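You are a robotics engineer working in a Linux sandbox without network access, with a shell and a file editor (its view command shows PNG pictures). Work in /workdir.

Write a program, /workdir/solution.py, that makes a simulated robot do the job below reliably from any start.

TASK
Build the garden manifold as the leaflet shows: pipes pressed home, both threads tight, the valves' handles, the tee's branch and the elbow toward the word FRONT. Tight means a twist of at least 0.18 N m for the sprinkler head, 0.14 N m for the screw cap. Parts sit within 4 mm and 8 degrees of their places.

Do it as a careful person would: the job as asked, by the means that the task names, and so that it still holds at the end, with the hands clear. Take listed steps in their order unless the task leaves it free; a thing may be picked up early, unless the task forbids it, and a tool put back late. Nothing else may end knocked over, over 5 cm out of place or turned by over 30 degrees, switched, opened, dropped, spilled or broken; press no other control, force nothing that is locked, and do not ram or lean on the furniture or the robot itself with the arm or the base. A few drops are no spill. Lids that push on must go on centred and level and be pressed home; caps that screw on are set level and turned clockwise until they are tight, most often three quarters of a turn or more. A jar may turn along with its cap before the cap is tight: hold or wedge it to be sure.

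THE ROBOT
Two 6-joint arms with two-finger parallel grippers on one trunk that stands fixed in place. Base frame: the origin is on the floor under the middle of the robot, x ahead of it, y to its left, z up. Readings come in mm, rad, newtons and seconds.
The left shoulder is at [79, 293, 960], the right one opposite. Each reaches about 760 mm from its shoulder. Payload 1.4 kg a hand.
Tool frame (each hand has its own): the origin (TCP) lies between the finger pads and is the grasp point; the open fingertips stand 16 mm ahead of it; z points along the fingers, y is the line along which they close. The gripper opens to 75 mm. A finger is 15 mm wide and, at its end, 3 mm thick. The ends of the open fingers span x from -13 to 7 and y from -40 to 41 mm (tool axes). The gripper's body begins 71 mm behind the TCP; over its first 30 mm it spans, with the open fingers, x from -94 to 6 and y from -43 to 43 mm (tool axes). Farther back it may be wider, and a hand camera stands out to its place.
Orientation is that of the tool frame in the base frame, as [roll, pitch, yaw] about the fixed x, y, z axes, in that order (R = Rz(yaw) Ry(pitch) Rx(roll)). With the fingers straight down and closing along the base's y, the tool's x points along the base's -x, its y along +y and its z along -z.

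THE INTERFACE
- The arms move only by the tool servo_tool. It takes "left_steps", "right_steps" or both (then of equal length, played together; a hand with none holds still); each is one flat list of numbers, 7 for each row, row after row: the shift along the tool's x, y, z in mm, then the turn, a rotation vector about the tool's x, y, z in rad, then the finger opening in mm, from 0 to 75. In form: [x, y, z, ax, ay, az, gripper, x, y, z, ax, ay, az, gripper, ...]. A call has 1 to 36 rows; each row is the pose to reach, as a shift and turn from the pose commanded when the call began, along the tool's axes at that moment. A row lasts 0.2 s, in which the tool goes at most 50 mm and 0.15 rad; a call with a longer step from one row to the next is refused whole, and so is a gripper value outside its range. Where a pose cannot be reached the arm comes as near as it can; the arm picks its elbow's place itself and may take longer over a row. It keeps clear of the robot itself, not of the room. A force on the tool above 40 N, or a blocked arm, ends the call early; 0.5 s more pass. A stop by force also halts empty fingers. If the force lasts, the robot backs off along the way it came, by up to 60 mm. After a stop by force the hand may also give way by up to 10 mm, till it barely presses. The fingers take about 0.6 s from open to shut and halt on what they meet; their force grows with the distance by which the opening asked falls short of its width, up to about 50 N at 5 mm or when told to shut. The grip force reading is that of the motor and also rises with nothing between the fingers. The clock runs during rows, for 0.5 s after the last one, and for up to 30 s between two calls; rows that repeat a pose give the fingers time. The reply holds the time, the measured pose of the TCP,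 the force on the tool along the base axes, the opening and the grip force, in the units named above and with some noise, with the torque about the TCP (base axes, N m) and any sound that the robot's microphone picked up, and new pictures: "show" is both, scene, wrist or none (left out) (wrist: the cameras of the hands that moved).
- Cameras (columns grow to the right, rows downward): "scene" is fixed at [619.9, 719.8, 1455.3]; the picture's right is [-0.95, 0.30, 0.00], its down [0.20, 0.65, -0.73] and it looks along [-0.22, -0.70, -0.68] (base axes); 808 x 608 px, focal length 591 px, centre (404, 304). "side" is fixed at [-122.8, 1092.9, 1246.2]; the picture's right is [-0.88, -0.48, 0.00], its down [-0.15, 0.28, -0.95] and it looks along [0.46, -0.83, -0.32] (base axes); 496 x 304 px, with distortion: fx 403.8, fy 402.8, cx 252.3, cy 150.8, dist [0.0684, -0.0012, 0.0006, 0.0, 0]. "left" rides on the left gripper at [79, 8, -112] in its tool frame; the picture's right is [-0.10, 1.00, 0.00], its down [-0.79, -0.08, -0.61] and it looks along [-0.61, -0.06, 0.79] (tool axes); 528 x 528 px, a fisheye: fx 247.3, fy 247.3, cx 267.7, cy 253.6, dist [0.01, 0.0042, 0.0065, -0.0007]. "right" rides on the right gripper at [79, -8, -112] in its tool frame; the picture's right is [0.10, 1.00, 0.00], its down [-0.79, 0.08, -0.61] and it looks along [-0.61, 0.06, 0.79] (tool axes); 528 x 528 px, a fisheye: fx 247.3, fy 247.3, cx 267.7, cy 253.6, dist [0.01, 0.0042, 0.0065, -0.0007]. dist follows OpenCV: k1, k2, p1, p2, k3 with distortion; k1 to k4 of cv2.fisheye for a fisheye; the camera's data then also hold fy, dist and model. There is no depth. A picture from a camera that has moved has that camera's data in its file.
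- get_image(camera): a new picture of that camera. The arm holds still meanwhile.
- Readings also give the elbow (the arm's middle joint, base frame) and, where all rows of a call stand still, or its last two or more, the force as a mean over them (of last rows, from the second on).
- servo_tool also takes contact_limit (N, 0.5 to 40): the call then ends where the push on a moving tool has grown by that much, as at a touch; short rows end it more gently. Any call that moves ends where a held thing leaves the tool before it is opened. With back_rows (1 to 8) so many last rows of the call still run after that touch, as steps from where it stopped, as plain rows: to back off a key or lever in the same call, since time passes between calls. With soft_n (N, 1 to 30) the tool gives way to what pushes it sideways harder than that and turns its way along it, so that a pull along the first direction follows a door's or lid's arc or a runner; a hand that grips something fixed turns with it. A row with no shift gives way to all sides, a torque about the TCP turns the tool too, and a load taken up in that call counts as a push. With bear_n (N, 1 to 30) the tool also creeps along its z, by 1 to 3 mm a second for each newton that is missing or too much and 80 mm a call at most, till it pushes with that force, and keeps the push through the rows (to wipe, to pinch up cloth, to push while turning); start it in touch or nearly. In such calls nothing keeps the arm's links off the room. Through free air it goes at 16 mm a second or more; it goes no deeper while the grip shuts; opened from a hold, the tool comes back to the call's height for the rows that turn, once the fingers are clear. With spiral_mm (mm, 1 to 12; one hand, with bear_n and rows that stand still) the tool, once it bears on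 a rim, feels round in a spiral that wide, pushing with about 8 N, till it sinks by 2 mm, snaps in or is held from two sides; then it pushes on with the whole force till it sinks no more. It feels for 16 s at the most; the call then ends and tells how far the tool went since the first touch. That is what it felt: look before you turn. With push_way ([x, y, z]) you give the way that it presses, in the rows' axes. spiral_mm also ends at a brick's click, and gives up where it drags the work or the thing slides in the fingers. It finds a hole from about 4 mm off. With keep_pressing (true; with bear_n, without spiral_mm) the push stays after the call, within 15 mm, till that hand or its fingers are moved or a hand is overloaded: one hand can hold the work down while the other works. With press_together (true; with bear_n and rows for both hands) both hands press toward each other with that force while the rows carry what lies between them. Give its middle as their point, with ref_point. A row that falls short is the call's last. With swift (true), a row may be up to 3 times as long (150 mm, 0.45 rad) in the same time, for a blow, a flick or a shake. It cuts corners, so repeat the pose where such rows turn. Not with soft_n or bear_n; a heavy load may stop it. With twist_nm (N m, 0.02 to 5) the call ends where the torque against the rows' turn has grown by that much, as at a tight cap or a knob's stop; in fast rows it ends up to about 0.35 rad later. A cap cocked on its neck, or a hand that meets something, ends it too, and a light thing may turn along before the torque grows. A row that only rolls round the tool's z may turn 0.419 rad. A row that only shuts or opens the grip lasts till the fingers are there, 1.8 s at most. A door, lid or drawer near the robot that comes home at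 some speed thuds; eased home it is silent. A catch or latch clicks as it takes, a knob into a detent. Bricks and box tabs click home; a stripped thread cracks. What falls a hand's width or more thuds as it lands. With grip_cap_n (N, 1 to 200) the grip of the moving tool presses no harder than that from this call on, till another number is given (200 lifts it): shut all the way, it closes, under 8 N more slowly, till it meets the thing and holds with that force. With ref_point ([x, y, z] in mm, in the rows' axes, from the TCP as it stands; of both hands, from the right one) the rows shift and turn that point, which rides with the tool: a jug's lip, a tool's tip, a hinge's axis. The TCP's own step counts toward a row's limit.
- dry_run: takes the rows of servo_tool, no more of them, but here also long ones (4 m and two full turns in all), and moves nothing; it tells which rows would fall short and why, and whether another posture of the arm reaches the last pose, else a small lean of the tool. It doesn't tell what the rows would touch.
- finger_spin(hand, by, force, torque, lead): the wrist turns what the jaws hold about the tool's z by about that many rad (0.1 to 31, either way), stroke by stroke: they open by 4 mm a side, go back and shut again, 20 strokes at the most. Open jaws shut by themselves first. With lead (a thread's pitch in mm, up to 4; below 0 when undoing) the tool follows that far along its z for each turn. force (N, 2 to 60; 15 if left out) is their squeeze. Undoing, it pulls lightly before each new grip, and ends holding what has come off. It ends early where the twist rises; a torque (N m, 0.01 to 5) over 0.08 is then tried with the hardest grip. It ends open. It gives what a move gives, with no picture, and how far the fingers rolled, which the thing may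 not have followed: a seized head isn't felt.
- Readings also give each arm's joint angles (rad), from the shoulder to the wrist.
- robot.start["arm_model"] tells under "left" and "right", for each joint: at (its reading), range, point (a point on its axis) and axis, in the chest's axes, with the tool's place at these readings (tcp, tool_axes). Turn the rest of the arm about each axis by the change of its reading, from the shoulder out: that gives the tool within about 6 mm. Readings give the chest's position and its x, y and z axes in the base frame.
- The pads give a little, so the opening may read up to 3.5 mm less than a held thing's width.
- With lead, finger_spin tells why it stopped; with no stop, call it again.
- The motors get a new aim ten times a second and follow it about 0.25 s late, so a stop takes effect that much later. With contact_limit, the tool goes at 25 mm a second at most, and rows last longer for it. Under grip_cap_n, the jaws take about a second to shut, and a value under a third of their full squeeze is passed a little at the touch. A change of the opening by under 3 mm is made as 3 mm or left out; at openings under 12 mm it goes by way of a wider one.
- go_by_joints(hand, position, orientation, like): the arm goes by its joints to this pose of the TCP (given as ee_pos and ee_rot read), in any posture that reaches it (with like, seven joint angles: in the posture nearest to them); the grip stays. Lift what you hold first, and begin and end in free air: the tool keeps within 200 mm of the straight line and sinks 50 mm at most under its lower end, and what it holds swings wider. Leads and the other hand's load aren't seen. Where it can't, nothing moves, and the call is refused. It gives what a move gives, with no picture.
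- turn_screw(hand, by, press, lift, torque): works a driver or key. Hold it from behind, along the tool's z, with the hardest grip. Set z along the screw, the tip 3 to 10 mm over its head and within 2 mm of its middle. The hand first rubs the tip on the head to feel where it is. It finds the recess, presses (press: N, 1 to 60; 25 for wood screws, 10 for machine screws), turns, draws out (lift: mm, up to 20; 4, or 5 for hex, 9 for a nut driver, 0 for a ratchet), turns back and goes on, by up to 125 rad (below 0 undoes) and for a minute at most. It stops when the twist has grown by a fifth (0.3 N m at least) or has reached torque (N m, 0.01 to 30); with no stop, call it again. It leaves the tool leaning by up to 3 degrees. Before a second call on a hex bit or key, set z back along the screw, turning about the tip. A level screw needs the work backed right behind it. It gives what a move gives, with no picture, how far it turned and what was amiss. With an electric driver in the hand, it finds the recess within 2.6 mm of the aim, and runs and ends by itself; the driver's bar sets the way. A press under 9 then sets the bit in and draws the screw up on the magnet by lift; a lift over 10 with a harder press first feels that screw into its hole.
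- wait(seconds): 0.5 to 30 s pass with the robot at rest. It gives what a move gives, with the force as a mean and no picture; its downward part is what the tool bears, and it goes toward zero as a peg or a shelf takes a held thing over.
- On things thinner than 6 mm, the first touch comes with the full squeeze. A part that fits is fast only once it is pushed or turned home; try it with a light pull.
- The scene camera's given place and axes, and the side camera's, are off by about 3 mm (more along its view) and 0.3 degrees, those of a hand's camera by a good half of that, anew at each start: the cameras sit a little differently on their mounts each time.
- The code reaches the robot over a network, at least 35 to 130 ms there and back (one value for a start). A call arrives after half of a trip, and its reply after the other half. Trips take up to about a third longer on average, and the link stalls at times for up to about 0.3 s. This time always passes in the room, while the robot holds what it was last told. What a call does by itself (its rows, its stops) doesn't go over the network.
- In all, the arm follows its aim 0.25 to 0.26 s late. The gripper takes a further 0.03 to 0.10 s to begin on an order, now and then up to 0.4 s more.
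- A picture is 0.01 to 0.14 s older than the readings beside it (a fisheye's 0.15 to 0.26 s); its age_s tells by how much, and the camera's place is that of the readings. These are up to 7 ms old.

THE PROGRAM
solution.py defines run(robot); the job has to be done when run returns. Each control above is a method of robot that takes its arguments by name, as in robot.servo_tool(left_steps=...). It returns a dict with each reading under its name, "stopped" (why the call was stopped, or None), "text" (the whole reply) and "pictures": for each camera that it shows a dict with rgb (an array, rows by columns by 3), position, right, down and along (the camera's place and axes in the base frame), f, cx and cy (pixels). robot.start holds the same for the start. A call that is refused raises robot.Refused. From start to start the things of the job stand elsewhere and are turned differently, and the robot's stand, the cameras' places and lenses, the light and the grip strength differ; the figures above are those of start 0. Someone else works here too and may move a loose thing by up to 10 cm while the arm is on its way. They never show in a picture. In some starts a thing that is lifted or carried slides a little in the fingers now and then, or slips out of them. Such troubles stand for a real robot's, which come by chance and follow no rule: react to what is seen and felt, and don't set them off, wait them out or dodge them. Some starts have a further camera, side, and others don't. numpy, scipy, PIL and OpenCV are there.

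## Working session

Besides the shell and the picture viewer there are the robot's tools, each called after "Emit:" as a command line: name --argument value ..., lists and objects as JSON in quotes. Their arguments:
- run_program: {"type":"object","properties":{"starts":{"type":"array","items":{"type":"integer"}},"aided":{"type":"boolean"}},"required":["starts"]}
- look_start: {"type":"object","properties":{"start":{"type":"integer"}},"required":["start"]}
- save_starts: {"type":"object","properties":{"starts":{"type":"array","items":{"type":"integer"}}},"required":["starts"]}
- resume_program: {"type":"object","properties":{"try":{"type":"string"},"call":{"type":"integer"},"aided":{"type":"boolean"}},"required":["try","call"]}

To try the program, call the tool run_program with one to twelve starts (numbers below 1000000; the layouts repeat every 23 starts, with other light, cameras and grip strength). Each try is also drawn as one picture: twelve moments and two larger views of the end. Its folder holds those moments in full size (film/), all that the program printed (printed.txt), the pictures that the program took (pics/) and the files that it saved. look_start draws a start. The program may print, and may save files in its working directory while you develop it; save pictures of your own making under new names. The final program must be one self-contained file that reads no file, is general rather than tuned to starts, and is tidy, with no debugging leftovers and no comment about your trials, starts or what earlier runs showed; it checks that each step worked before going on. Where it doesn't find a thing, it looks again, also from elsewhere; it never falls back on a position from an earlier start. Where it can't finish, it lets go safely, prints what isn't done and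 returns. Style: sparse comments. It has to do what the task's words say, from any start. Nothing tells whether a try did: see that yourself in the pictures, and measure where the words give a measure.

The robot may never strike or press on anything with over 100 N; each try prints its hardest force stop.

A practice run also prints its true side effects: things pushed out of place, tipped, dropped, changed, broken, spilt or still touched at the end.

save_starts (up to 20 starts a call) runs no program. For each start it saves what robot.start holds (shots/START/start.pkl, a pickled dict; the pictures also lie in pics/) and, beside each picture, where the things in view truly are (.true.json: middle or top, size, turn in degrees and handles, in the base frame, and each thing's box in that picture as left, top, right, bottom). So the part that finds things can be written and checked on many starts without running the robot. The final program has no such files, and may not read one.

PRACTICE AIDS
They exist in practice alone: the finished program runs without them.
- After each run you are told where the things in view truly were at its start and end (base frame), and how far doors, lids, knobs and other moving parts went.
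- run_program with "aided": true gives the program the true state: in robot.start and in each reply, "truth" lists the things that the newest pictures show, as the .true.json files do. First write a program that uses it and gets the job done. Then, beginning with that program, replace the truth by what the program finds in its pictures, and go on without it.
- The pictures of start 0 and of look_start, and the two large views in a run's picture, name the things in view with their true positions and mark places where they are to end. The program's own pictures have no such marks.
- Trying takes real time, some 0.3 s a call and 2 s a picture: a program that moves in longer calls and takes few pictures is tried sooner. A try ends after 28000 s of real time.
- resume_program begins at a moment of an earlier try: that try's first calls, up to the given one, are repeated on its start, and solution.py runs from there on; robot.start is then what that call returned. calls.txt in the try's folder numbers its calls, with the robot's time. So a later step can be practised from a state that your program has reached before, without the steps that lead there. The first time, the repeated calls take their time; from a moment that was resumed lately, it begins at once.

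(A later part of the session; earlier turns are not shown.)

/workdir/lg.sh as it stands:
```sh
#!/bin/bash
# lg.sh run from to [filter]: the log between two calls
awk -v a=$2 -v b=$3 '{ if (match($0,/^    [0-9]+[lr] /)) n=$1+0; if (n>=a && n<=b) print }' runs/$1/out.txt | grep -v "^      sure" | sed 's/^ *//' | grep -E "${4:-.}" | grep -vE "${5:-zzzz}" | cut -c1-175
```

```bash
cd /workdir; cat src/q_fit.py src/r_job.py
```

```text
# ---------------------------------------------------------------- putting a part in its place and making it fast

NUDGE = spread((1.2, 1.2, 0.05), (0.15, 0.15, 0.3))
ASIDE = np.stack(np.meshgrid(*[np.arange(-4, 4.1, 0.25)] * 2), -1)
GUIDED = spread((0.6, 0.6, 99), (1, 1, 999))
TIGHT, ASKEW = 0.3, 3.5 * DEG


class Fitter(Hands):

    def review(self, arm, goal):
        """Looks at the part and at the header, both of which a touch may have shifted."""
        self.world.doubt(self.header, NUDGE)
        seen = self.watch(arm)
        views = [arm.view] + [eye.view for eye in self.arms if eye is self.watcher]
        if self.sureness(self.header, *views) < SURE / 2 > self.sureness(goal.parent, *views):
            self.mislay(self.header)
            raise Trouble('the header is not where it was')
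        if goal.below and missing(goal.parent, views, self.world.bodies):
            raise Trouble('the %s is not seen in its place' % goal.parent.name)
        if not seen:
            raise Trouble('the %s is not seen between the fingers' % self.held(arm).name)

    def review_guided(self, goal):
        """The same where the part is on its way down its place."""
        part = goal.part
        self.world.doubt(self.header, NUDGE)
        self.world.doubt(part, self.in_hand(part.holder, part, SLIDE))
        self.world.measure(part, goal.on_axis(part), self.world.sensitivity(goal.parent), GUIDED)
        part.holder.look()
        self.second_look(part.holder)

    def enter(self, goal, part, side, k):
        """Taps the part onto its mouth, each time where the mouth is then likeliest to be, till it goes in."""
        arm = self.arms[side]

        def aim(height, aside=(0, 0)):
            return shifted(goal.seat() @ SPINS[k], [*aside, goal.depth + height]) @ inverse(part.T) @ arm.T

        self.trying = [(arm, aim(-goal.depth))]
        self.travel(arm, aim(HOVER), look=True)
        self.stand_by(arm, part, goal.parent)
        creep, belief = np.zeros(2), (1 + dot(ASIDE, ASIDE) / 1.5) ** -2
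        for _ in range(8):
            self.review(arm, goal)
            self.move(arm, aim(8), pace=6, look=True)
            self.second_look(arm)
            for _ in range(3):
                aside = ASIDE.reshape(-1, 2)[cv2.GaussianBlur(belief, (0, 0), 2.5).argmax()]
                for _ in range(3):
                    arm.go(shifted(arm.T, 4 * UP), aim(12, aside - creep), aim(3.5, aside - creep), pace=4)
                    over = goal.miss(part)[:2]
                    creep += 0.6 * np.clip(over - aside, -2, 2)
                    if norm(over - aside) < 0.7:
                        break
                arm.touch(shifted(arm.T, -(goal.miss(part)[2] + 4.5) * UP))
                *landed, height = goal.miss(part)
                if height > 4:
                    # it has met the mouth early, so it has slid down in the fingers
                    self.world.put(part, shifted(part.T, -height * UP), self.in_hand(arm, part, 4 * SLIDE), arm)
                    break
                if height > -3:
                    arm.touch(shifted(arm.T, -UP), force=4)
                    height = goal.miss(part)[2] + arm.flex(4)
                if height < -3 and norm(goal.miss(part)[:2]) < 4.5:
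                    goal.part, goal.snapped, arm.sounds = part, False, ''
                    return
                off = ASIDE - (2 * over + landed) / 3
                belief *= 1 - 0.75 * np.exp(-dot(off, off) / 0.8)
            self.move(arm, shifted(arm.T, 6 * UP), aim(18), pace=6)
        raise Trouble('the %s does not go into its place' % part.name)

    def find_fitted(self, goal, views):
        """Finds how a fitted part is turned, or the washer caught; returns whether the part may be there."""
        part, riders = goal.part, [(body, body.T) for body in self.parts if body.holder is goal.part]
        others = [body for body in self.world.bodies if body is not part]
        poses = [part.T] + [goal.on_axis(part, -goal.depth)] * int(goal.miss(part)[2] > 2.5 - goal.depth)
        if HOLDS[part.name][0] == 1:
            poses = [T @ spin for T in poses for spin in turn(2, np.radians(np.arange(0, 360, 8)))]
        if part.name == 'washer':
            leans = turn(2, np.arange(8) * np.pi / 4) @ turn(1, 18 * DEG)
            poses = [goal.seat(), goal.on_axis(part, 0), *goal.on_axis(part, -4) @ leans]
        body = max((Body(part.name, part.shape, T) for T in poses), key=lambda body: evidence(body, views, others)[0])
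        refine(body, views, others, spread((0.7, 0.7, 1.5), (0.7, 0.7, 6)))
        if sureness(body, views, others) > SURE / 2:
            self.world.put(part, goal.on_axis(body), spread(0.4, (0.5, 0.5, 2)), goal.parent)
            for rider, T in riders:
                self.world.put(rider, T, spread(0.4, (0.5, 0.5, 2)), part)
        return not missing(body, views, others)

    def leave(self, goal, height=None, back=BACK):
        """Lets go of the part, which stays on the manifold with its foot at this height."""
        part = goal.part
        arm = part.holder
        arm.relax()
        self.world.put(part, goal.on_axis(part, height), spread((0.3, 0.3, 0.7), (0.5, 0.5, 5)), goal.parent)
        self.world.doubt(self.header, NUDGE)
        self.let_go(arm, arm.gap + PLAY, back)
        if back and not self.find_fitted(goal, self.second_look(arm)):
            raise Trouble('the %s is not seen in its place' % part.name)

    def back_out(self, goal, reason):
        part, goal.part = goal.part, None
        part.holder.go(shifted(part.holder.T, (25 - min(goal.miss(part)[2], 0)) * UP), pace=6)
        raise Trouble('the %s %s' % (part.name, reason))

    def sink(self, goal):
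        """Lets the part slide down as far as it goes with little force."""
        part, arm = goal.part, goal.part.holder
        for force in (0, 4, 8):
            arm.touch(goal.on_axis(part, -goal.depth) @ inverse(part.T) @ arm.T, force=force)
            if goal.miss(part)[2] < 3 - goal.depth or norm(goal.miss(part)[:2]) > 6:
                break
        self.review_guided(goal)
        if goal.miss(part)[2] > -8:
            self.back_out(goal, 'sticks on its way in')

    def turn_part(self, goal, angle, force=0.0):
        part, arm = goal.part, goal.part.holder
        angles = np.linspace(0, angle, int(abs(angle) / 0.08) + 2)[1:]
        return arm.touch(*goal.on_axis(part) @ turn(2, angles) @ inverse(part.T) @ arm.T, force=force, pace=20)

    def regrip(self, goal, angle):
        """Takes the part anew, in the best way to turn it by the angle and then press it."""
        part = goal.part
        if isinstance(part.holder, Arm):
            self.leave(goal, -goal.depth)
            angle = -goal.askew(part)
        grips, poses = Grips(part), part.T @ kind_of(part.name).alike[:HOLDS[part.name][0]]
        for share in (1, 0.5, 0.2):
            stations = [Station(self, grips, poses @ turn(2, turned), 0, work, tilts=(0, 100))
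                        for turned, work in ((0, 0), (share * angle, 2))]
            cost, choice = cheapest(stations)
            if np.isfinite(cost):
                self.grab(part, stations[0], *choice)
                part.holder.sounds = ''
                return
        raise Trouble('no way to take hold of the ' + part.name)

    def face_front(self, goal):
        for _ in range(10):
            angle = -goal.askew(goal.part)
            if abs(angle) < 2 * DEG:
                return
            if abs(angle) > 8 * DEG:
                if abs(self.free_turn(goal)) < 7 * DEG:
                    self.regrip(goal, angle)
                angle = self.free_turn(goal) or np.clip(angle, -7 * DEG, 7 * DEG)
            self.turn_part(goal, angle)
            self.review_guided(goal)
        if abs(goal.askew(goal.part)) > 5 * DEG:
            raise Trouble('the %s does not turn to the front' % goal.name)

    def free_turn(self, goal):
        """How far the hand can turn the part toward the front as it holds it."""
        part, arm, angles = goal.part, goal.part.holder, np.linspace(0, -goal.askew(goal.part), 13)
        q, margin = arm.joints(goal.on_axis(part) @ turn(2, angles) @ inverse(part.T) @ arm.T)
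        obstacles = [body for body in self.in_way_of(arm) if body is not part]
        gaps = room(arm, q, np.vstack([finger_balls(arm.gap)[ROOTS], PALM, WRIST, CAMERA]), obstacles)
        free = (margin > min(margin[0] - 0.01, 0.05)) & (gaps > min(gaps[0] - 1, 4))
        return angles[np.cumprod(free).sum() - 1]

    def press(self, goal):
        """Presses harder and harder till the part is home; only a pipe that is nearly down gets the full force."""
        arm = goal.part.holder
        q, forces = arm.q, list(range(12, 41, 4))
        while True:
            goal.snapped |= 'snap' in arm.sounds
            left = goal.miss(goal.part)[2] + goal.depth
            if goal.home() or not forces or arm.stopped or (forces[0] > 16 and (left > 6 or goal.name not in PIPES)):
                return
            if left < -12:
                self.back_out(goal, 'has missed its place')
            arm.pulse(q, forces.pop(0))

    def press_home(self, goal):
        part = goal.part
        for _ in range(4):
            if not isinstance(part.holder, Arm):
                if goal.home() and abs(goal.askew(part)) < ASKEW:
                    return
                self.regrip(goal, -goal.askew(part))
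            self.sink(goal)
            self.face_front(goal)
            self.press(goal)
            self.leave(goal, -goal.depth if goal.home() else None)
        raise Trouble('the %s does not stay in its place' % goal.name)

    def hook_on(self, goal, part, side, k):
        """Lowers the washer, leaning, so that its free side goes over the thread."""
        arm = self.arms[side]

        def aim(height):
            return goal.over_mouth(height, 3, HOOK)[k] @ inverse(part.T) @ arm.T

        self.trying = [(arm, aim(0))]
        self.travel(arm, aim(HOVER + 5), look=True)
        self.stand_by(arm, part, goal.parent)
        self.review(arm, goal)
        self.move(arm, aim(14), pace=6, look=True)
        self.second_look(arm)
        self.close_in(arm, lambda: aim(11), 1.5)
        arm.touch(aim(2))
        goal.part = part

    def seat_washer(self, goal):
        """Draws the hooked washer against the thread, which centres it, and lets it drop."""
        part, arm = goal.part, goal.part.holder
        if not isinstance(arm, Arm):
            return
        k = round(goal.spin(part) / (2 * np.pi) * len(SPINS)) % len(SPINS)
        back = (goal.seat() @ SPINS[k])[:3, 1]
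        for strokes in [[(0, HOOK, 0), (-1, HOOK, 1.5), (-1, RELEASE, 1.5)]] + [[(-1, HOOK, 1.5), (-1, RELEASE, 1.5)]] * 2:
            for height, lean, force in strokes:
                arm.touch(goal.over_mouth(height, -2, lean)[k] @ inverse(part.T) @ arm.T, force=force, pull=2 * back)
            arm.relax()
            if norm(goal.miss(part)[:2]) > 6 or not -8 < goal.miss(part)[2] < 1:
                self.back_out(goal, 'has not caught on the thread')
            arm.hold(arm.gap + 8, rows=1)
            arm.hold(0, rows=1)
            arm.hold()
            if arm.slipped():
                break
        else:
            self.back_out(goal, 'does not drop')
        # it may hang askew on the thread, so the shut fingers pat it down
        arm.touch(shifted(arm.T, 1.5 * back), shifted(arm.T, 1.5 * back - 7 * UP))
        arm.go(shifted(arm.T, 17 * UP), pace=6)
        self.leave(goal, -goal.depth)

    def screw_tight(self, goal):
        part, below = goal.part, goal.parent
        if isinstance(part.holder, Arm):
            part.holder.touch(shifted(part.holder.T, -2 * UP), force=3)
            self.turn_part(goal, -0.2, 3)
            self.leave(goal)
        turns = Station(self, Grips(part), goal.seat() @ NOTCHES, 0, 0.3, tilts=(0, 100))
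        if below is self.header:
            return self.tighten(goal, turns, *widest_sweep(turns.checked()))
        # the adaptor would turn along on its pipe, so the other hand holds it
        holds = Station(self, Grips(below), below.T @ kind_of(below.name).alike, 0, tilts=(90, 115))
        worth, sweep, hold = steadied_sweep(turns, holds)
        if np.isinf(worth):
            raise Trouble('no way to hold the %s and turn the %s' % (below.name, part.name))
        arm, width = self.arms[hold[0]], holds.grips.widths[hold[2]]
        self.reach_for(arm, below, inverse(below.T) @ holds.tools[hold[1:]], width + holds.play[hold])
        self.pinch(arm, below, width)
        self.parked.add(arm)
        self.watcher = arm
        try:
            self.tighten(goal, turns, worth, sweep)
        finally:
            self.parked.discard(arm)
            self.watcher = None
            self.let_go(arm, width + holds.play[hold])

    def tighten(self, goal, station, worth, sweep):
        """Turns the part clockwise, stroke by stroke, till two strokes in a row have ended on a high twist."""
        if np.isinf(worth):
            raise Trouble('no way to turn the ' + goal.name)
        part, (side, k, g, steps) = goal.part, sweep
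        arm, grip, width = self.arms[side], station.grips.tools[g], station.grips.widths[g]
        free, tight = [0.06] * 3, 0

        def turned():
            return (k * NOTCH - goal.spin(part) + 1) % (2 * np.pi) - 1

        def rewind():
            self.world.put(part, goal.on_axis(part) @ turn(2, turned()), spread(0.5, (1, 1, 0.1)), goal.parent)

        def stroke(rise):
            rises = [rise]
            while turned() < steps * NOTCH - 0.05 and len(rises) < 30:
                if not self.turn_part(goal, -min(0.1 if rises[-1] > 0.12 else 0.35, steps * NOTCH - turned()), 3):
                    break
                rises.append(arm.torque[2] - np.median(free))
                # a weak grip slips before the full twist is reached
                if rises[-1] > TIGHT or (len(rises) > 4 and min(rises[-4:]) > 0.7 * TIGHT):
                    return True, rises[-1]
                free.extend([arm.torque[2]] * int(rises[-1] < 0.12))
            return False, rises[-1]

        rewind()
        self.reach_for(arm, part, grip, width + PLAY)
        ahead = arm.joints(part.T @ NOTCHES[-np.arange(1, steps + 3)] @ grip)[0]
        steps, rise = min(steps, arm.within_reach(ahead) - 1), 0.0
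        if steps < 2:
            raise Trouble('no room to turn the ' + part.name)
        for _ in range(int(10 * np.pi / (steps * NOTCH)) + 2):
            self.grasp(arm, part, grip, width)
            firm, rise = stroke(rise)
            tight = (tight + 1) * firm
            self.leave(goal, back=BACK * (tight > 1))
            if tight > 1:
                if goal.miss(part)[2] > 3 - goal.depth:
                    raise Trouble('the %s jams before it is down' % part.name)
                return
            self.move(arm, shifted(arm.T, 4 * UP))
            way = shifted(part.T, 4 * UP) @ turn(2, np.linspace(0, turned(), steps + 1)) @ grip
            rewind()
            self.move(arm, *way[1:], look=True)
            self.close_in(arm, lambda: part.T @ grip, 1.8)
        raise Trouble('the %s does not get tight' % part.name)


# ---------------------------------------------------------------- the job

class Job(Fitter):

    def __init__(self, robot):
        super().__init__(robot)
        self.goals, tops = [], {}
        for name, outlet in LEAFLET:
            self.goals.append(Goal(self.header, name, outlet, tops.get(outlet)))
            if name != 'washer':
                tops[outlet] = self.goals[-1]

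    def advance(self, goal):
        """Takes a part that suits the goal one step nearer to it."""
        for arm in self.arms:
            if self.held(arm) and self.held(arm).name != goal.name:
                self.put_away(arm)
        parts = [part for part in self.parts if isinstance(part.holder, Arm)]
        parts = parts or [part for part in self.loose() if part.name == goal.name]
        if not parts:
            return self.seek(goal.name)
        (_, route), part = min(((plan(self, part, goal), part) for part in parts), key=lambda option: option[0][0])
        if not route:
            if part in self.just_found:
                self.disown(part)
            elif not part.holder and self.make_room(part):
                return
            raise Trouble('no way to bring the %s to its place' % goal.name)
        station, (side, k, grip) = route[0]
        if not part.holder:
            self.take(part, station, side, k, grip)
        elif station.work:
            (self.hook_on if goal.name == 'washer' else self.enter)(goal, part, side, k)
        else:
            self.set_down(part, station, side, k, grip)

    def make_room(self, part):
        """Takes away a neighbour that may be in the way of taking this part."""
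        for other in sorted(self.loose(), key=lambda other: norm(other.centre - part.centre))[1:]:
            if norm(other.centre - part.centre) < 130:
                start = start_station(self, Grips(other))
                cost, choice = cheapest([start])
                if np.isfinite(cost):
                    self.take(other, start, *choice)
                    return True

    def seek(self, name):
        """Looks for a missing part where it was last seen, and then all over the table."""
        parts = [part for part in self.parts if part.name == name and part not in self.world.bodies]
        areas = [around(self.last_seen[part], 135) for part in parts if part in self.last_seen]
        (x0, y0), (x1, y1) = self.table
        areas += [np.array([[x0, y], [x1, y + (y1 - y0) / 3]]) for y in np.linspace(y0, y1, 4)[:3]]
        for area in areas:
            lost = self.search(parts, area)
            self.just_found = [part for part in parts if part not in lost]
            if self.just_found:
                return
        self.decoys, self.slant = [], 0.2 - 1.5 * np.clip(self.slant, -0.4, 0.4)
        raise Lost('the %s was not found' % name)

    def recover(self, goal):
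        """After a mishap, frees the hands from the manifold and makes sure where things are."""
        touched = goal.part is not None
        for arm in self.arms:
            part = self.held(arm)
            touched |= norm(apply(inverse(self.header.T), arm.T[:3, 3]) / (330, 150, 350)) < 1
            if part and arm.slipped():
                self.mislay(part)
            elif part and part is goal.part:
                with suppress(Trouble):
                    self.leave(goal)
            elif arm.strained() or (part and norm(goal.miss(part)) < 20):
                with suppress(NoWay):
                    arm.go(shifted(arm.T @ pose([0, 0, 0 if part else -BACK]), 20 * UP), pace=6)
            if not self.held(arm) and arm.opening < 35:
                arm.hold(45, rows=1)
        self.park_both()
        if touched or self.header not in self.world.bodies:
            self.find_header()
            self.inspect(goal.outlet)
        for arm in self.arms:
            if self.held(arm) and goal.troubles % 2 == 0:
                self.put_away(arm)

    def inspect(self, outlet):
        """Looks from two sides at what stands on an outlet; the goals that are not met are open again."""
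        goals = [goal for goal in self.goals if goal.outlet == outlet and goal.part in self.world.bodies
                 and isinstance(goal.part.holder, Body)]
        if not goals:
            return
        self.world.doubt(self.header, NUDGE)
        views = self.look_at([(goals[-1].part.T[:3, 3] - 15 * UP, swing, 0.6, 170) for swing in (-0.5, 0.5)])
        seen = False
        for goal in goals[::-1]:
            seen |= goal.snapped
            if not seen or HOLDS[goal.name][0] == 1:
                seen = self.find_fitted(goal, views) or seen
            if not seen:
                self.mislay(goal.part)
            goal.done = goal.done and seen and abs(goal.askew(goal.part)) < ASKEW + DEG

    def install(self, goal):
        mishap, self.failed = False, []
        for _ in range(60):
            try:
                if mishap:
                    mishap = False
                    self.recover(goal)
                if goal.parent not in self.world.bodies:
                    return
                if goal.part not in self.world.bodies:
                    goal.part = None
                    self.advance(goal)
                    continue
                {'screw cap': self.screw_tight, 'sprinkler head': self.screw_tight,
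                 'washer': self.seat_washer}.get(goal.name, self.press_home)(goal)
                goal.done = True
                return
            except Trouble as trouble:
                mishap, goal.troubles = True, goal.troubles + (3 if isinstance(trouble, Lost) else 1)
                self.failed, self.trying = self.failed + self.trying, []
                if goal.troubles > 11:
                    raise
        raise Trouble('the %s does not get to its place' % goal.name)

    def survey(self):
        self.find_boards()
        self.search_boards()
        self.find_header()
        for name in sorted({part.name for part in self.parts if part not in self.world.bodies}):
            with suppress(Trouble):
                self.seek(name)

    def open_goals(self):
        return [goal for goal in self.goals if not goal.done]

    def build(self):
        for _ in range(4):
            while self.open_goals():
                self.install(self.open_goals()[0])
            for outlet in range(len(OUTLETS)):
                self.inspect(outlet)
            if not self.open_goals():
                return
        raise Trouble('the parts do not stay in their places')

    def withdraw(self):
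        """Sets down what a hand still has, and takes both hands away."""
        for arm in self.arms:
            if self.held(arm):
                with suppress(Trouble):
                    self.put_away(arm)
        self.park_both()


def run(robot):
    job = Job(robot)
    for steps in ((job.survey, job.build), (job.withdraw,)):
        try:
            for step in steps:
                step()
        except (Trouble, robot.Refused) as trouble:
            print('Stopped: %s.' % trouble)
    if job.open_goals():
        print('Not done: %s.' % ', '.join(goal.name for goal in job.open_goals()))
```

```bash
cd /workdir; cat harness.py trace.py v/skip.py; cat t36.py t32.py; ls runs | tail -30
```

```text
import pickle,hashlib,glob,os,time,traceback,sys
np.set_printoptions(precision=2,suppress=True,linewidth=170)
def _strip(r):
    r=dict(r)
    if r.get('pictures'): r['pictures']={c:{**p,'rgb':hashlib.md5(np.ascontiguousarray(p['rgb']).tobytes()).hexdigest()} for c,p in r['pictures'].items()}
    return r
def load_tape(folder):
    log=pickle.load(open(folder+'/tape.pkl','rb'))
    if not os.path.exists(folder+'/hash.pkl'): pickle.dump({hashlib.md5(np.ascontiguousarray(cv2.imread(f)[:,:,::-1]).tobytes()).hexdigest():os.path.abspath(f) for f in glob.glob(folder+'/pics/*.png')},open(folder+'/hash.pkl','wb'))
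    return log,pickle.load(open(folder+'/hash.pkl','rb'))
def fill(r,files): return _fill(r,files)
def _fill(r,files):
    r=dict(r)
    if r.get('pictures'): r['pictures']={c:{**p,'rgb':np.ascontiguousarray(cv2.imread(files[p['rgb']])[:,:,::-1])} for c,p in r['pictures'].items()}
    return r
class TapeEnd(BaseException): pass
class Tape:
    def __init__(self,robot,n=0):
        self.robot=robot; self.n=n; self.Refused=robot.Refused; self.start=self.last=robot.start; self.log={n:['start',{},_strip(robot.start)]}
    def __getattr__(self,name):
        if name.startswith('_'): raise AttributeError(name)
        def call(**args):
            if self.last['clock']>globals().get('CLOCK',3900): raise TapeEnd
            self.n+=1
            try: r=getattr(self.robot,name)(**args)
            except self.Refused as x: self.log[self.n]=[name,args,str(x)]; raise
            self.log[self.n]=[name,args,_strip(r)]; self.last={**self.last,**r} if name!='dry_run' else self.last; return r
        return call
    def save(self): pickle.dump(self.log,open('tape.pkl','wb'))
class _P(pickle.Pickler):
    def persistent_id(s,o):
        if isinstance(o,type) and globals().get(o.__name__) is o: return ('c',o.__name__)
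        if isinstance(o,Shape):
            for n,v in SHAPES.items():
                if v is o: return ('s',n)
        if isinstance(o,Tape): return ('r',0)
        if isinstance(o,View): return ('v',0)
        if isinstance(o,Palette): return ('p',tuple(o.white))
def snapshot(job,f): _P(open(f,'wb')).dump(job)
def restore(f,robot=None):
    class U(pickle.Unpickler):
        def persistent_load(s,k): return {'c':lambda:globals()[k[1]],'s':lambda:SHAPES[k[1]],'r':lambda:robot,'v':lambda:None,'p':lambda:Palette(np.array(k[1]))}[k[0]]()
    return U(open(f,'rb')).load()
def said(r): return ' | '.join(l for l in r['text'].split('\n') if 'joints allow' not in l and not l.startswith(('left_','right_','clock','chest','truth','[','{',' ')))[:400]
_restore=restore
def restore(f,robot=None):
    j=_restore(f,robot)
    for k in ('trying','failed'): j.__dict__.setdefault(k,[])
    j.__dict__.setdefault('slant',0.3)
    for a in j.arms: a.__dict__.setdefault('leant',None)
    return j
import sys
NAMES={'manifold header':'header','threaded adaptor':'adaptor','rubber washer':'washer','blue-handled stop valve':'blue valve','red-handled stop valve':'red valve','banded tee':'tee','spout elbow':'elbow'}
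TR={'goal':None,'job':None,'tape':None,'part':None,'depth':0}
def _f(v,n=1): return '('+' '.join('%.*f'%(n,x) for x in v)+')'
def _truth(name,near=None):
    T=[t for t in TR['tape'].last.get('truth') or [] if NAMES.get(t['name'],t['name'])==name]
    if not T: return ''
    t=min(T,key=lambda t:norm(np.array(t['centre'])-near))
    return ' T%s t%s y%s'%(_f(np.array(t['centre'])-near),t['tilt'],t['yaw'])
def _wrap(cls,name,show=None):
    f=getattr(cls,name)
    def g(self,*a,**k):
        print('%s>%s #%d t=%.0f'%(' '*TR['depth'],name,TR['tape'].n,TR['tape'].last['clock']),show(self,*a,**k) if show else ''); TR['depth']+=1
        try: return f(self,*a,**k)
        except Trouble as e:
            if not hasattr(e,'told'): print('!!TROUBLE',name,TR['tape'].n,e); e.told=1
            raise
        finally: TR['depth']-=1
    setattr(cls,name,g)
def _ti(self,*a): Exception.__init__(self,*a); print('  (raised: %s)'%a[0]) if not isinstance(self,NoWay) else None
Trouble.__init__=_ti
def _set(key,v): TR[key]=v; return ''
def _how(c,part,st,side,k,g):
    T=st.poses[k]@st.grips.tools[g]; TR['part']=part
    return '%s %s at%s axis%s tilt%d reach%d grip%s cost%.1f play%d'%(part.name,'LR'[side],_f(st.poses[k][:3,3],0),_f(st.poses[k][:3,2]),np.degrees(np.arccos(-T[2,2])),norm(T[:2,3]-shoulder(c.arms[side].hand)[:2]),_f(st.grips.tools[g][:3,3],0),st.cost[side,k,g],st.play[side,k,g])
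_wrap(Job,'install',lambda s,g:_set('goal',g)+_set('job',s)+'== '+g.name)
_wrap(Job,'grab',_how); _wrap(Job,'set_down',_how)
for _n in ('find_boards','find_header','enter','hook_on','press_home','screw_tight','seat_washer','regain','recover','seek','leave','regrip','withdraw','inspect','put_away'):
    if hasattr(Job,_n): _wrap(Job,_n)
def _sw(c,goal,st,worth,sweep):
    TR['part']=goal.part
    return 'worth %.1f steps %d '%(worth,sweep[3])+_how(c,goal.part,st,*sweep[:3]) if sweep else ''
_wrap(Job,'tighten',_sw)
_wrap(Job,'reach_for',lambda s,arm,part,grip,o:(_set('part',part)+'hold %s tilt%d'%(arm.hand,np.degrees(np.arccos(-(part.T@grip)[2,2]))) if part.name=='adaptor' and part.holder else ''))
_ff=Job.find_fitted
def _ff2(self,goal,views):
    r=_ff(self,goal,views); p=goal.part; t,l=evidence(p,views,[b for b in self.world.bodies if b is not p]); print('   fitted',p.name,r,'sure %d'%(100*t/(l+40)),'miss',_f(goal.miss(p)),'askew %.1f'%np.degrees(goal.askew(p)),_truth(p.name,p.centre),'|',_truth('header',self.header.centre)); return r
Job.find_fitted=_ff2
_search=Job.search
def _s(self,parts,area):
    t=time.process_time(); print('>search',TR['tape'].n,[p.name for p in parts],np.array(area).round().tolist()); r=_search(self,parts,area)
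    print('  searched %.0fs'%(time.process_time()-t),TR['tape'].n,'missing',[p.name for p in r],'; '.join('%s%s%s'%(p.name[:5],_f(p.centre,0),'' if p.T[2,2]>.99 else _f(p.T[:3,2])) for p in parts if p not in r)); return r
Job.search=_s
_find=find
def find(*a):
    r=_find(*a); print('   find',' '.join('%s%s%d'%(b.name[:5],_f(b.centre[:2],0),100*b.sureness) for b in r)); return r
_lk=Job.likeliest
def _lk2(self,arm,part,e,views):
    s,b=_lk(self,arm,part,e,views); now=_sure(self,part,*views)
    if s>now and apart(b,part)>3: print('   likeliest %.2f vs %.2f (%d) apart %.0f'%(s,now,len(views),apart(b,part)),_truth(part.name,part.centre),'->',_truth(part.name,b.centre))
    return s,b
Job.likeliest=_lk2
_sure=Job.sureness
def _su(self,b,*v):
    r=_sure(self,b,*v); print('      sure %s %d (%d)'%(b.name,100*r,len(v))); return r
_sb=Job.stand_by
def _sb2(self,arm,part,*b):
    t=time.process_time(); _sb(self,arm,part,*b); o=self.other(arm)
    print('   standby %.1fs'%(time.process_time()-t),'dist %.0f angle %.0f'%(norm(o.camera()[:3,3]-part.centre),np.degrees(angle_between(o.camera()[:3,3]-part.centre,arm.camera()[:3,3]-part.centre))) if self.watcher else 'NONE')
Job.stand_by=_sb2
_go=Arm.go
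def _go2(self,*p,**k): TR['aim']=p[-1]; return _go(self,*p,**k)
Arm.go=_go2
Job.sureness=_su
_send=Arm.send
def _sd(self,commands,passed=(),opening=None,look=False,**o):
    r=_send(self,commands,passed,opening,look,**o); tape=TR['tape']; fr=sys._getframe(1); names=[]
    while fr and len(names)<2:
        if fr.f_code.co_name not in ('follow','go','move','hold','g','_sd','look','send'): names.append(fr.f_code.co_name+(str(fr.f_locals['force']) if fr.f_code.co_name=='pulse' else ''))
        fr=fr.f_back
    s='    %d%s %s g%.1f F%s Tz%.2f'%(tape.n,self.hand[0],'<'.join(names),self.gap,_f(self.force,0),self.torque[2]); p,g=TR['part'],TR['goal']
    if p is not None and g and p in self.world.bodies:
        m=g.miss(p)
        if norm(m)<60: s+=' miss'+_f(m)+' lean%.1f'%np.degrees(angle_between(p.T[:3,2],UP))+(' askew%.1f'%np.degrees(g.askew(p)) if HOLDS[p.name][0]==1 else '')
        if isinstance(p.holder,Arm) and look: s+=' hand'+_f(apply(inverse(p.holder.T),p.centre))
        if look: s+=' s%d'%(100*self.support.get(p,(0,0))[0])+_truth(p.name,p.centre)
        if look and norm(m)<60: s+=' |%d'%(100*self.support.get(g.parent,(0,0))[0])+_truth('header',g.header.centre)
    if TR.get('aim') is not None and names[0] in ('let_go','tighten'): s+=' land'+_f((self.T-TR['aim'])[:3,3],0)
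    TR['aim']=None
    if tape.log[tape.n][2].get('heard'): s+=' HEARD %s'%tape.last['heard']
    if self.stopped: s+=' STOP '+str(self.stopped)[:110]
    print(s); return r
Arm.send=_sd
_obs=World.observe
def _ob(self,arm,view,*a,**k):
    r=_obs(self,arm,view,*a,**k); t=TR['tape']; t.log[t.n][3:]=[dict(hand=arm.hand,view=view.T,tool=arm.T,gap=arm.gap,white=arm.palette.white,bodies=[(b.name,b.T,b.holder is arm) for b in self.bodies])]; return r
World.observe=_ob
def _snap(name):
    f=getattr(Job,name)
    def g(self,*a,**k): snapshot(self,'s%d.pkl'%TR['tape'].n); return f(self,*a,**k)
    setattr(Job,name,g)
for _n in ('advance','press_home','screw_tight','seat_washer'): _snap(_n)
if RESUME:
    def _init(self,robot):
        self.__dict__=restore('%s/s%d.pkl'%RESUME,robot).__dict__; TR['part']=next((p for p in self.parts if isinstance(p.holder,Arm)),None)
    Job.__init__=_init; Job.survey=lambda self:None
_inst=Job.install
def _i(self,goal):
    if TR['tape'].last['clock']>globals().get('CLOCK',3900): raise TapeEnd
    try: _inst(self,goal)
    except Trouble as e:
        if not globals().get('SKIP'): raise
        print('!!SKIPPED',goal.name,goal.outlet,e); TR.setdefault('skipped',[]).append(goal.name)
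        self.goals=[g for g in self.goals if g.outlet!=goal.outlet or g.done]
        with suppress(Trouble): self.recover(goal)
Job.install=_i
_build=Job.build
def _b(self):
    goals=self.goals; self.goals=goals[:globals().get('UPTO',99)]
    try: _build(self)
    finally: self.goals=goals; snapshot(self,'end.pkl')
Job.build=_b
_run=run
def run(robot):
    if 'SPECIAL' in globals() and SPECIAL(robot): return
    robot=TR['tape']=Tape(robot,*RESUME[1:]); out=sys.stdout; sys.stdout=open('out.txt','w',buffering=1); t=time.process_time()
    try: _run(robot)
    except TapeEnd: pass
    except Exception: traceback.print_exc(file=sys.stdout); print('CRASH',file=out)
    print('END calls',robot.n,'clock',robot.last['clock'],'cpu %.0f'%(time.process_time()-t),'rss',__import__('resource').getrusage(0).ru_maxrss//1000); sys.stdout=out; robot.save(); print('troubles',[(g.name,g.troubles) for g in TR['job'].goals if g.troubles] if TR['job'] else None,'skipped',TR.get('skipped'),'open',[g.name for g in TR['job'].goals if not g.done] if TR['job'] else None)
SKIP=True
# t36.py run calls name [zoom half]: crops centred on a body, with and without its outline
from pv import *
log,files=load_tape(folder(sys.argv[1])); z,half=[float(x) for x in (sys.argv[4:]+['3.5','45'][len(sys.argv)-4:])]; A=[]; C=[]
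for n in map(int,sys.argv[2].split(',')):
    n,v,B=look_of(log,files,n); tool=v.hands[0].T
    b=min([b for b in B if b.name==sys.argv[3]],key=lambda b:norm(b.centre-tool[:3,3])); cx,cy=v.project(b.centre)
    A.append(crop(v,B,z,half,cx,cy,str(n))); C.append(crop(v,[],z,half,cx,cy,str(n)))
cv2.imwrite('v/a.png',np.vstack([np.hstack(A),np.hstack(C)]))
from pv import *
from t8 import describe
def load(r,n):
    c=restore('%s/%s.pkl'%(folder(r),n if n=='end' else 's%s'%n)); return c
if __name__=='__main__':
    c=load(*sys.argv[1:3]); g=c.open_goals()[0]; print(g.name,g.seat()[:3,3].round(),c.table.round())
    for p in c.parts:
        if p.name==g.name and p in c.world.bodies and not isinstance(p.holder,Body):
            grips,kind=Grips(p),kind_of(p.name); end=Station(c,grips,shifted(g.seat(),g.drop*UP)@SPINS,g.depth-g.drop+20,1.0); a=end.best.copy(); end.checked()
            print(p.centre.round(),p.T[:3,2].round(2),'end',np.isfinite(a).sum(1),np.isfinite(end.best).sum(1),end.best.min(1))
            for k in np.flatnonzero(np.isfinite(a).any(0))[::3]: T=grips.tools[k]; print('   ',T[:3,3].round(),'tilt %.0f'%np.degrees(np.arccos(-T[2,2])),'up' if T[2,0]>0 else 'dn',a[:,k].round(1),end.best[:,k].round(1))
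            t=time.time(); cost,route=plan(c,p,g); print(cost,describe(c,route),time.time()-t)
028_start69
028_start72
028_start74
028_start77
028_start80
028_start83
028_start85
028_start89
029_start100
029_start103
029_start106
029_start108
029_start110
029_start112
029_start114
029_start92
029_start95
029_start97
030_start115
030_start117
030_start120
030_start122
031_start115
031_start117
031_start119
031_start120
031_start122
031_start124
031_start126
032_start119
```

```bash
cd /workdir; ./lg.sh 029_start97 955 990 | head -90
```

```text
955r _go2<close_in g52.7 F(-1 -1 1) Tz0.04 miss(-0.1 -0.1 -23.5) lean0.8 askew22.2 s38 T(-0.7 0.4 0.7) t0 y134.0 |77 T(0.4 -1.7 0.5) t0 y111.0
956r _go2<close_in g52.7 F(-0 -0 -1) Tz0.04 miss(-0.0 0.1 -23.5) lean0.7 askew22.3 s45 T(-0.9 0.3 0.7) t0 y134.0 |76 T(0.4 -1.6 0.5) t0 y111.0
957r pinch<grasp g35.9 F(1 -0 0) Tz0.00 miss(-0.0 0.1 -23.5) lean0.7 askew22.3
958r pinch<grasp g35.9 F(0 0 -0) Tz-0.03 miss(-0.0 0.1 -23.5) lean0.7 askew22.3
959r touch<sink g35.9 F(0 -0 -1) Tz-0.03 miss(-0.7 0.0 -23.4) lean0.9 askew22.1
960r review_guided<sink g35.9 F(1 -0 1) Tz-0.02 miss(-0.3 0.1 -23.3) lean0.8 askew22.0 hand(-1.4 0.1 12.8) s36 T(-0.3 -0.9 0.6) t0 y134.0 |72 T(0.7 -1.8 0.5) t0 y111.0
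961r touch<turn_part g35.9 F(-1 -1 -0) Tz0.02 miss(0.4 -0.4 -23.2) lean0.9 askew0.0
962r review_guided<face_front g35.9 F(-1 -2 -1) Tz0.03 miss(-0.1 0.2 -23.3) lean1.2 askew0.1 hand(-1.1 0.0 12.4) s44 T(-0.2 -0.2 0.6) t1 y112.0 |75 T(0.9 -1.7 0.5) t0 y111.0
>leave #962 t=2546 
963r touch<relax g35.9 F(-1 -1 0) Tz0.03 miss(-0.4 0.7 -23.3) lean1.2 askew0.3
964r let_go<leave g52.1 F(-1 -1 0) Tz0.05 miss(-0.3 0.1 -22.3) lean0.8 askew0.3
965r _go2<let_go g52.1 F(1 1 -0) Tz0.03 miss(-0.3 0.1 -23.4) lean0.9 askew0.2 s60 T(0.3 -0.4 0.7) t0 y112.0 |70 T(0.9 -2.0 0.4) t0 y111.0
fitted red valve True sure 45 miss (-0.3 0.1 -23.5) askew 8.3  T(0.9 -1.3 0.8) t0 y112.0 |  T(0.9 -2.0 0.4) t0 y111.0
>regrip #965 t=2550 
>grab #965 t=2550 red valve L at(407 -54 826) axis(0.0 -0.0 1.0) tilt29 reach495 grip(0 2 46) cost0.6 play16
>reach_for #965 t=2550 
966r travel<park g52.1 F(0 1 -0) Tz-0.01 miss(-0.3 0.1 -23.5) lean0.8 askew8.3
968l travel<reach_for g52.9 F(-0 2 -0) Tz0.01 miss(1.4 0.2 -23.5) lean0.4 askew8.8 s51 T(-0.3 -1.2 0.5) t0 y112.0 |0 T(0.7 -1.8 0.3) t0 y111.0
969l _go2<reach_for g52.9 F(1 -1 0) Tz0.07 miss(1.1 0.5 -23.4) lean0.5 askew8.9 s0 T(-0.0 -1.3 0.5) t0 y112.0 |0 T(0.7 -1.7 0.3) t0 y111.0
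970l _go2<close_in g52.9 F(-0 -0 1) Tz0.03 miss(1.2 0.7 -23.5) lean0.6 askew8.8 s0 T(-0.1 -1.4 0.4) t0 y112.0 |0 T(0.7 -1.6 0.3) t0 y111.0
971l _go2<close_in g52.9 F(-2 2 -0) Tz0.00 miss(1.3 0.8 -23.5) lean0.7 askew8.8 s0 T(-0.2 -1.4 0.4) t0 y112.0 |0 T(0.8 -1.6 0.3) t0 y111.0
972l _go2<close_in g52.9 F(-1 0 -1) Tz-0.02 miss(1.3 0.9 -23.5) lean0.7 askew8.8 s0 T(-0.2 -1.4 0.4) t0 y112.0 |0 T(0.8 -1.6 0.2) t0 y111.0
973l pinch<grasp g35.7 F(-0 1 0) Tz0.03 miss(1.3 0.9 -23.5) lean0.7 askew8.8
974l pinch<grasp g35.7 F(-0 1 2) Tz0.01 miss(1.3 0.9 -23.5) lean0.7 askew8.8
975l touch<sink g35.7 F(0 1 -2) Tz-0.01 miss(1.4 1.3 -22.4) lean0.9 askew8.9
976l review_guided<sink g35.7 F(-0 1 -0) Tz-0.02 miss(0.0 0.1 -23.1) lean1.4 askew8.7 hand(4.9 0.3 12.1) s0 T(0.5 -1.6 0.1) t1 y110.0 |0 T(1.0 -1.7 0.2) t0 y111.0
977l touch<turn_part g35.7 F(1 -3 0) Tz0.02 miss(0.5 -0.6 -22.7) lean0.6 askew0.4
978l review_guided<face_front g35.7 F(1 -2 -0) Tz0.02 miss(-0.1 0.1 -23.4) lean0.8 askew0.5 hand(4.7 0.1 12.1) s0 T(0.3 -1.4 0.3) t1 y102.0 |0 T(0.7 -1.3 0.1) t0 y111.0
>leave #978 t=2583 
979l touch<relax g35.7 F(0 -0 0) Tz-0.01 miss(-0.1 -0.1 -23.3) lean0.8 askew0.5
980l let_go<leave g51.7 F(-0 0 0) Tz0.03 miss(-0.2 0.1 -22.3) lean0.7 askew0.5
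981l _go2<let_go g51.7 F(0 -0 -0) Tz-0.03 miss(-0.3 0.1 -22.4) lean0.4 askew0.7 s55 T(0.4 -2.0 -0.7) t0 y102.0 |0 T(0.5 -1.5 0.1) t0 y111.0
fitted red valve True sure 25 miss (-0.2 0.1 -22.4) askew 9.0  T(0.7 -3.0 -0.7) t0 y102.0 |  T(0.5 -1.5 0.1) t0 y111.0
>regrip #981 t=2587 
>grab #981 t=2587 red valve L at(407 -55 828) axis(0.0 -0.0 1.0) tilt29 reach496 grip(0 2 46) cost0.6 play16
>reach_for #981 t=2587 
982l travel<reach_for g51.7 F(-0 3 -1) Tz0.00 miss(0.2 -0.4 -22.5) lean0.5 askew8.9 s55 T(0.5 -2.7 -0.6) t0 y102.0 |0 T(0.7 -1.6 0.1) t0 y111.0
983l _go2<reach_for g51.7 F(-0 -1 1) Tz-0.01 miss(-0.5 -0.1 -22.5) lean0.8 askew9.0 s0 T(1.0 -2.9 -0.6) t0 y102.0 |0 T(0.6 -1.5 0.1) t0 y111.0
984l _go2<close_in g51.7 F(-1 -1 -0) Tz0.01 miss(-0.4 -0.1 -22.6) lean0.8 askew8.9 s0 T(0.9 -2.8 -0.5) t0 y102.0 |0 T(0.6 -1.4 0.1) t0 y111.0
985l _go2<close_in g51.7 F(1 -2 -0) Tz-0.01 miss(-0.2 -0.5 -22.7) lean0.7 askew8.8 s0 T(0.6 -2.5 -0.4) t0 y102.0 |0 T(0.6 -1.4 0.0) t0 y111.0
986l _go2<close_in g51.7 F(-0 0 -0) Tz0.00 miss(-0.1 -0.7 -22.7) lean0.7 askew8.7 s0 T(0.5 -2.4 -0.4) t0 y102.0 |0 T(0.6 -1.5 0.0) t0 y111.0
987l pinch<grasp g35.9 F(0 -1 -0) Tz0.03 miss(-0.1 -0.7 -22.7) lean0.7 askew8.7
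988l pinch<grasp g35.9 F(0 -2 -0) Tz-0.01 miss(-0.1 -0.7 -22.7) lean0.7 askew8.7
989l touch<sink g35.9 F(0 -1 0) Tz0.01 miss(-1.1 -0.7 -22.2) lean0.9 askew8.5
990l review_guided<sink g35.9 F(0 -2 0) Tz0.03 miss(-0.1 0.2 -22.9) lean0.8 askew8.6 hand(6.8 0.0 10.8) s0 T(0.7 -2.7 -0.3) t0 y102.0 |0 T(0.9 -1.2 0.0) t0 y111.0
```

```bash
cd /workdir; python t36.py 029_start97 965,968,969,981 "red valve" 2.2 90
```

```text
(no output)
```

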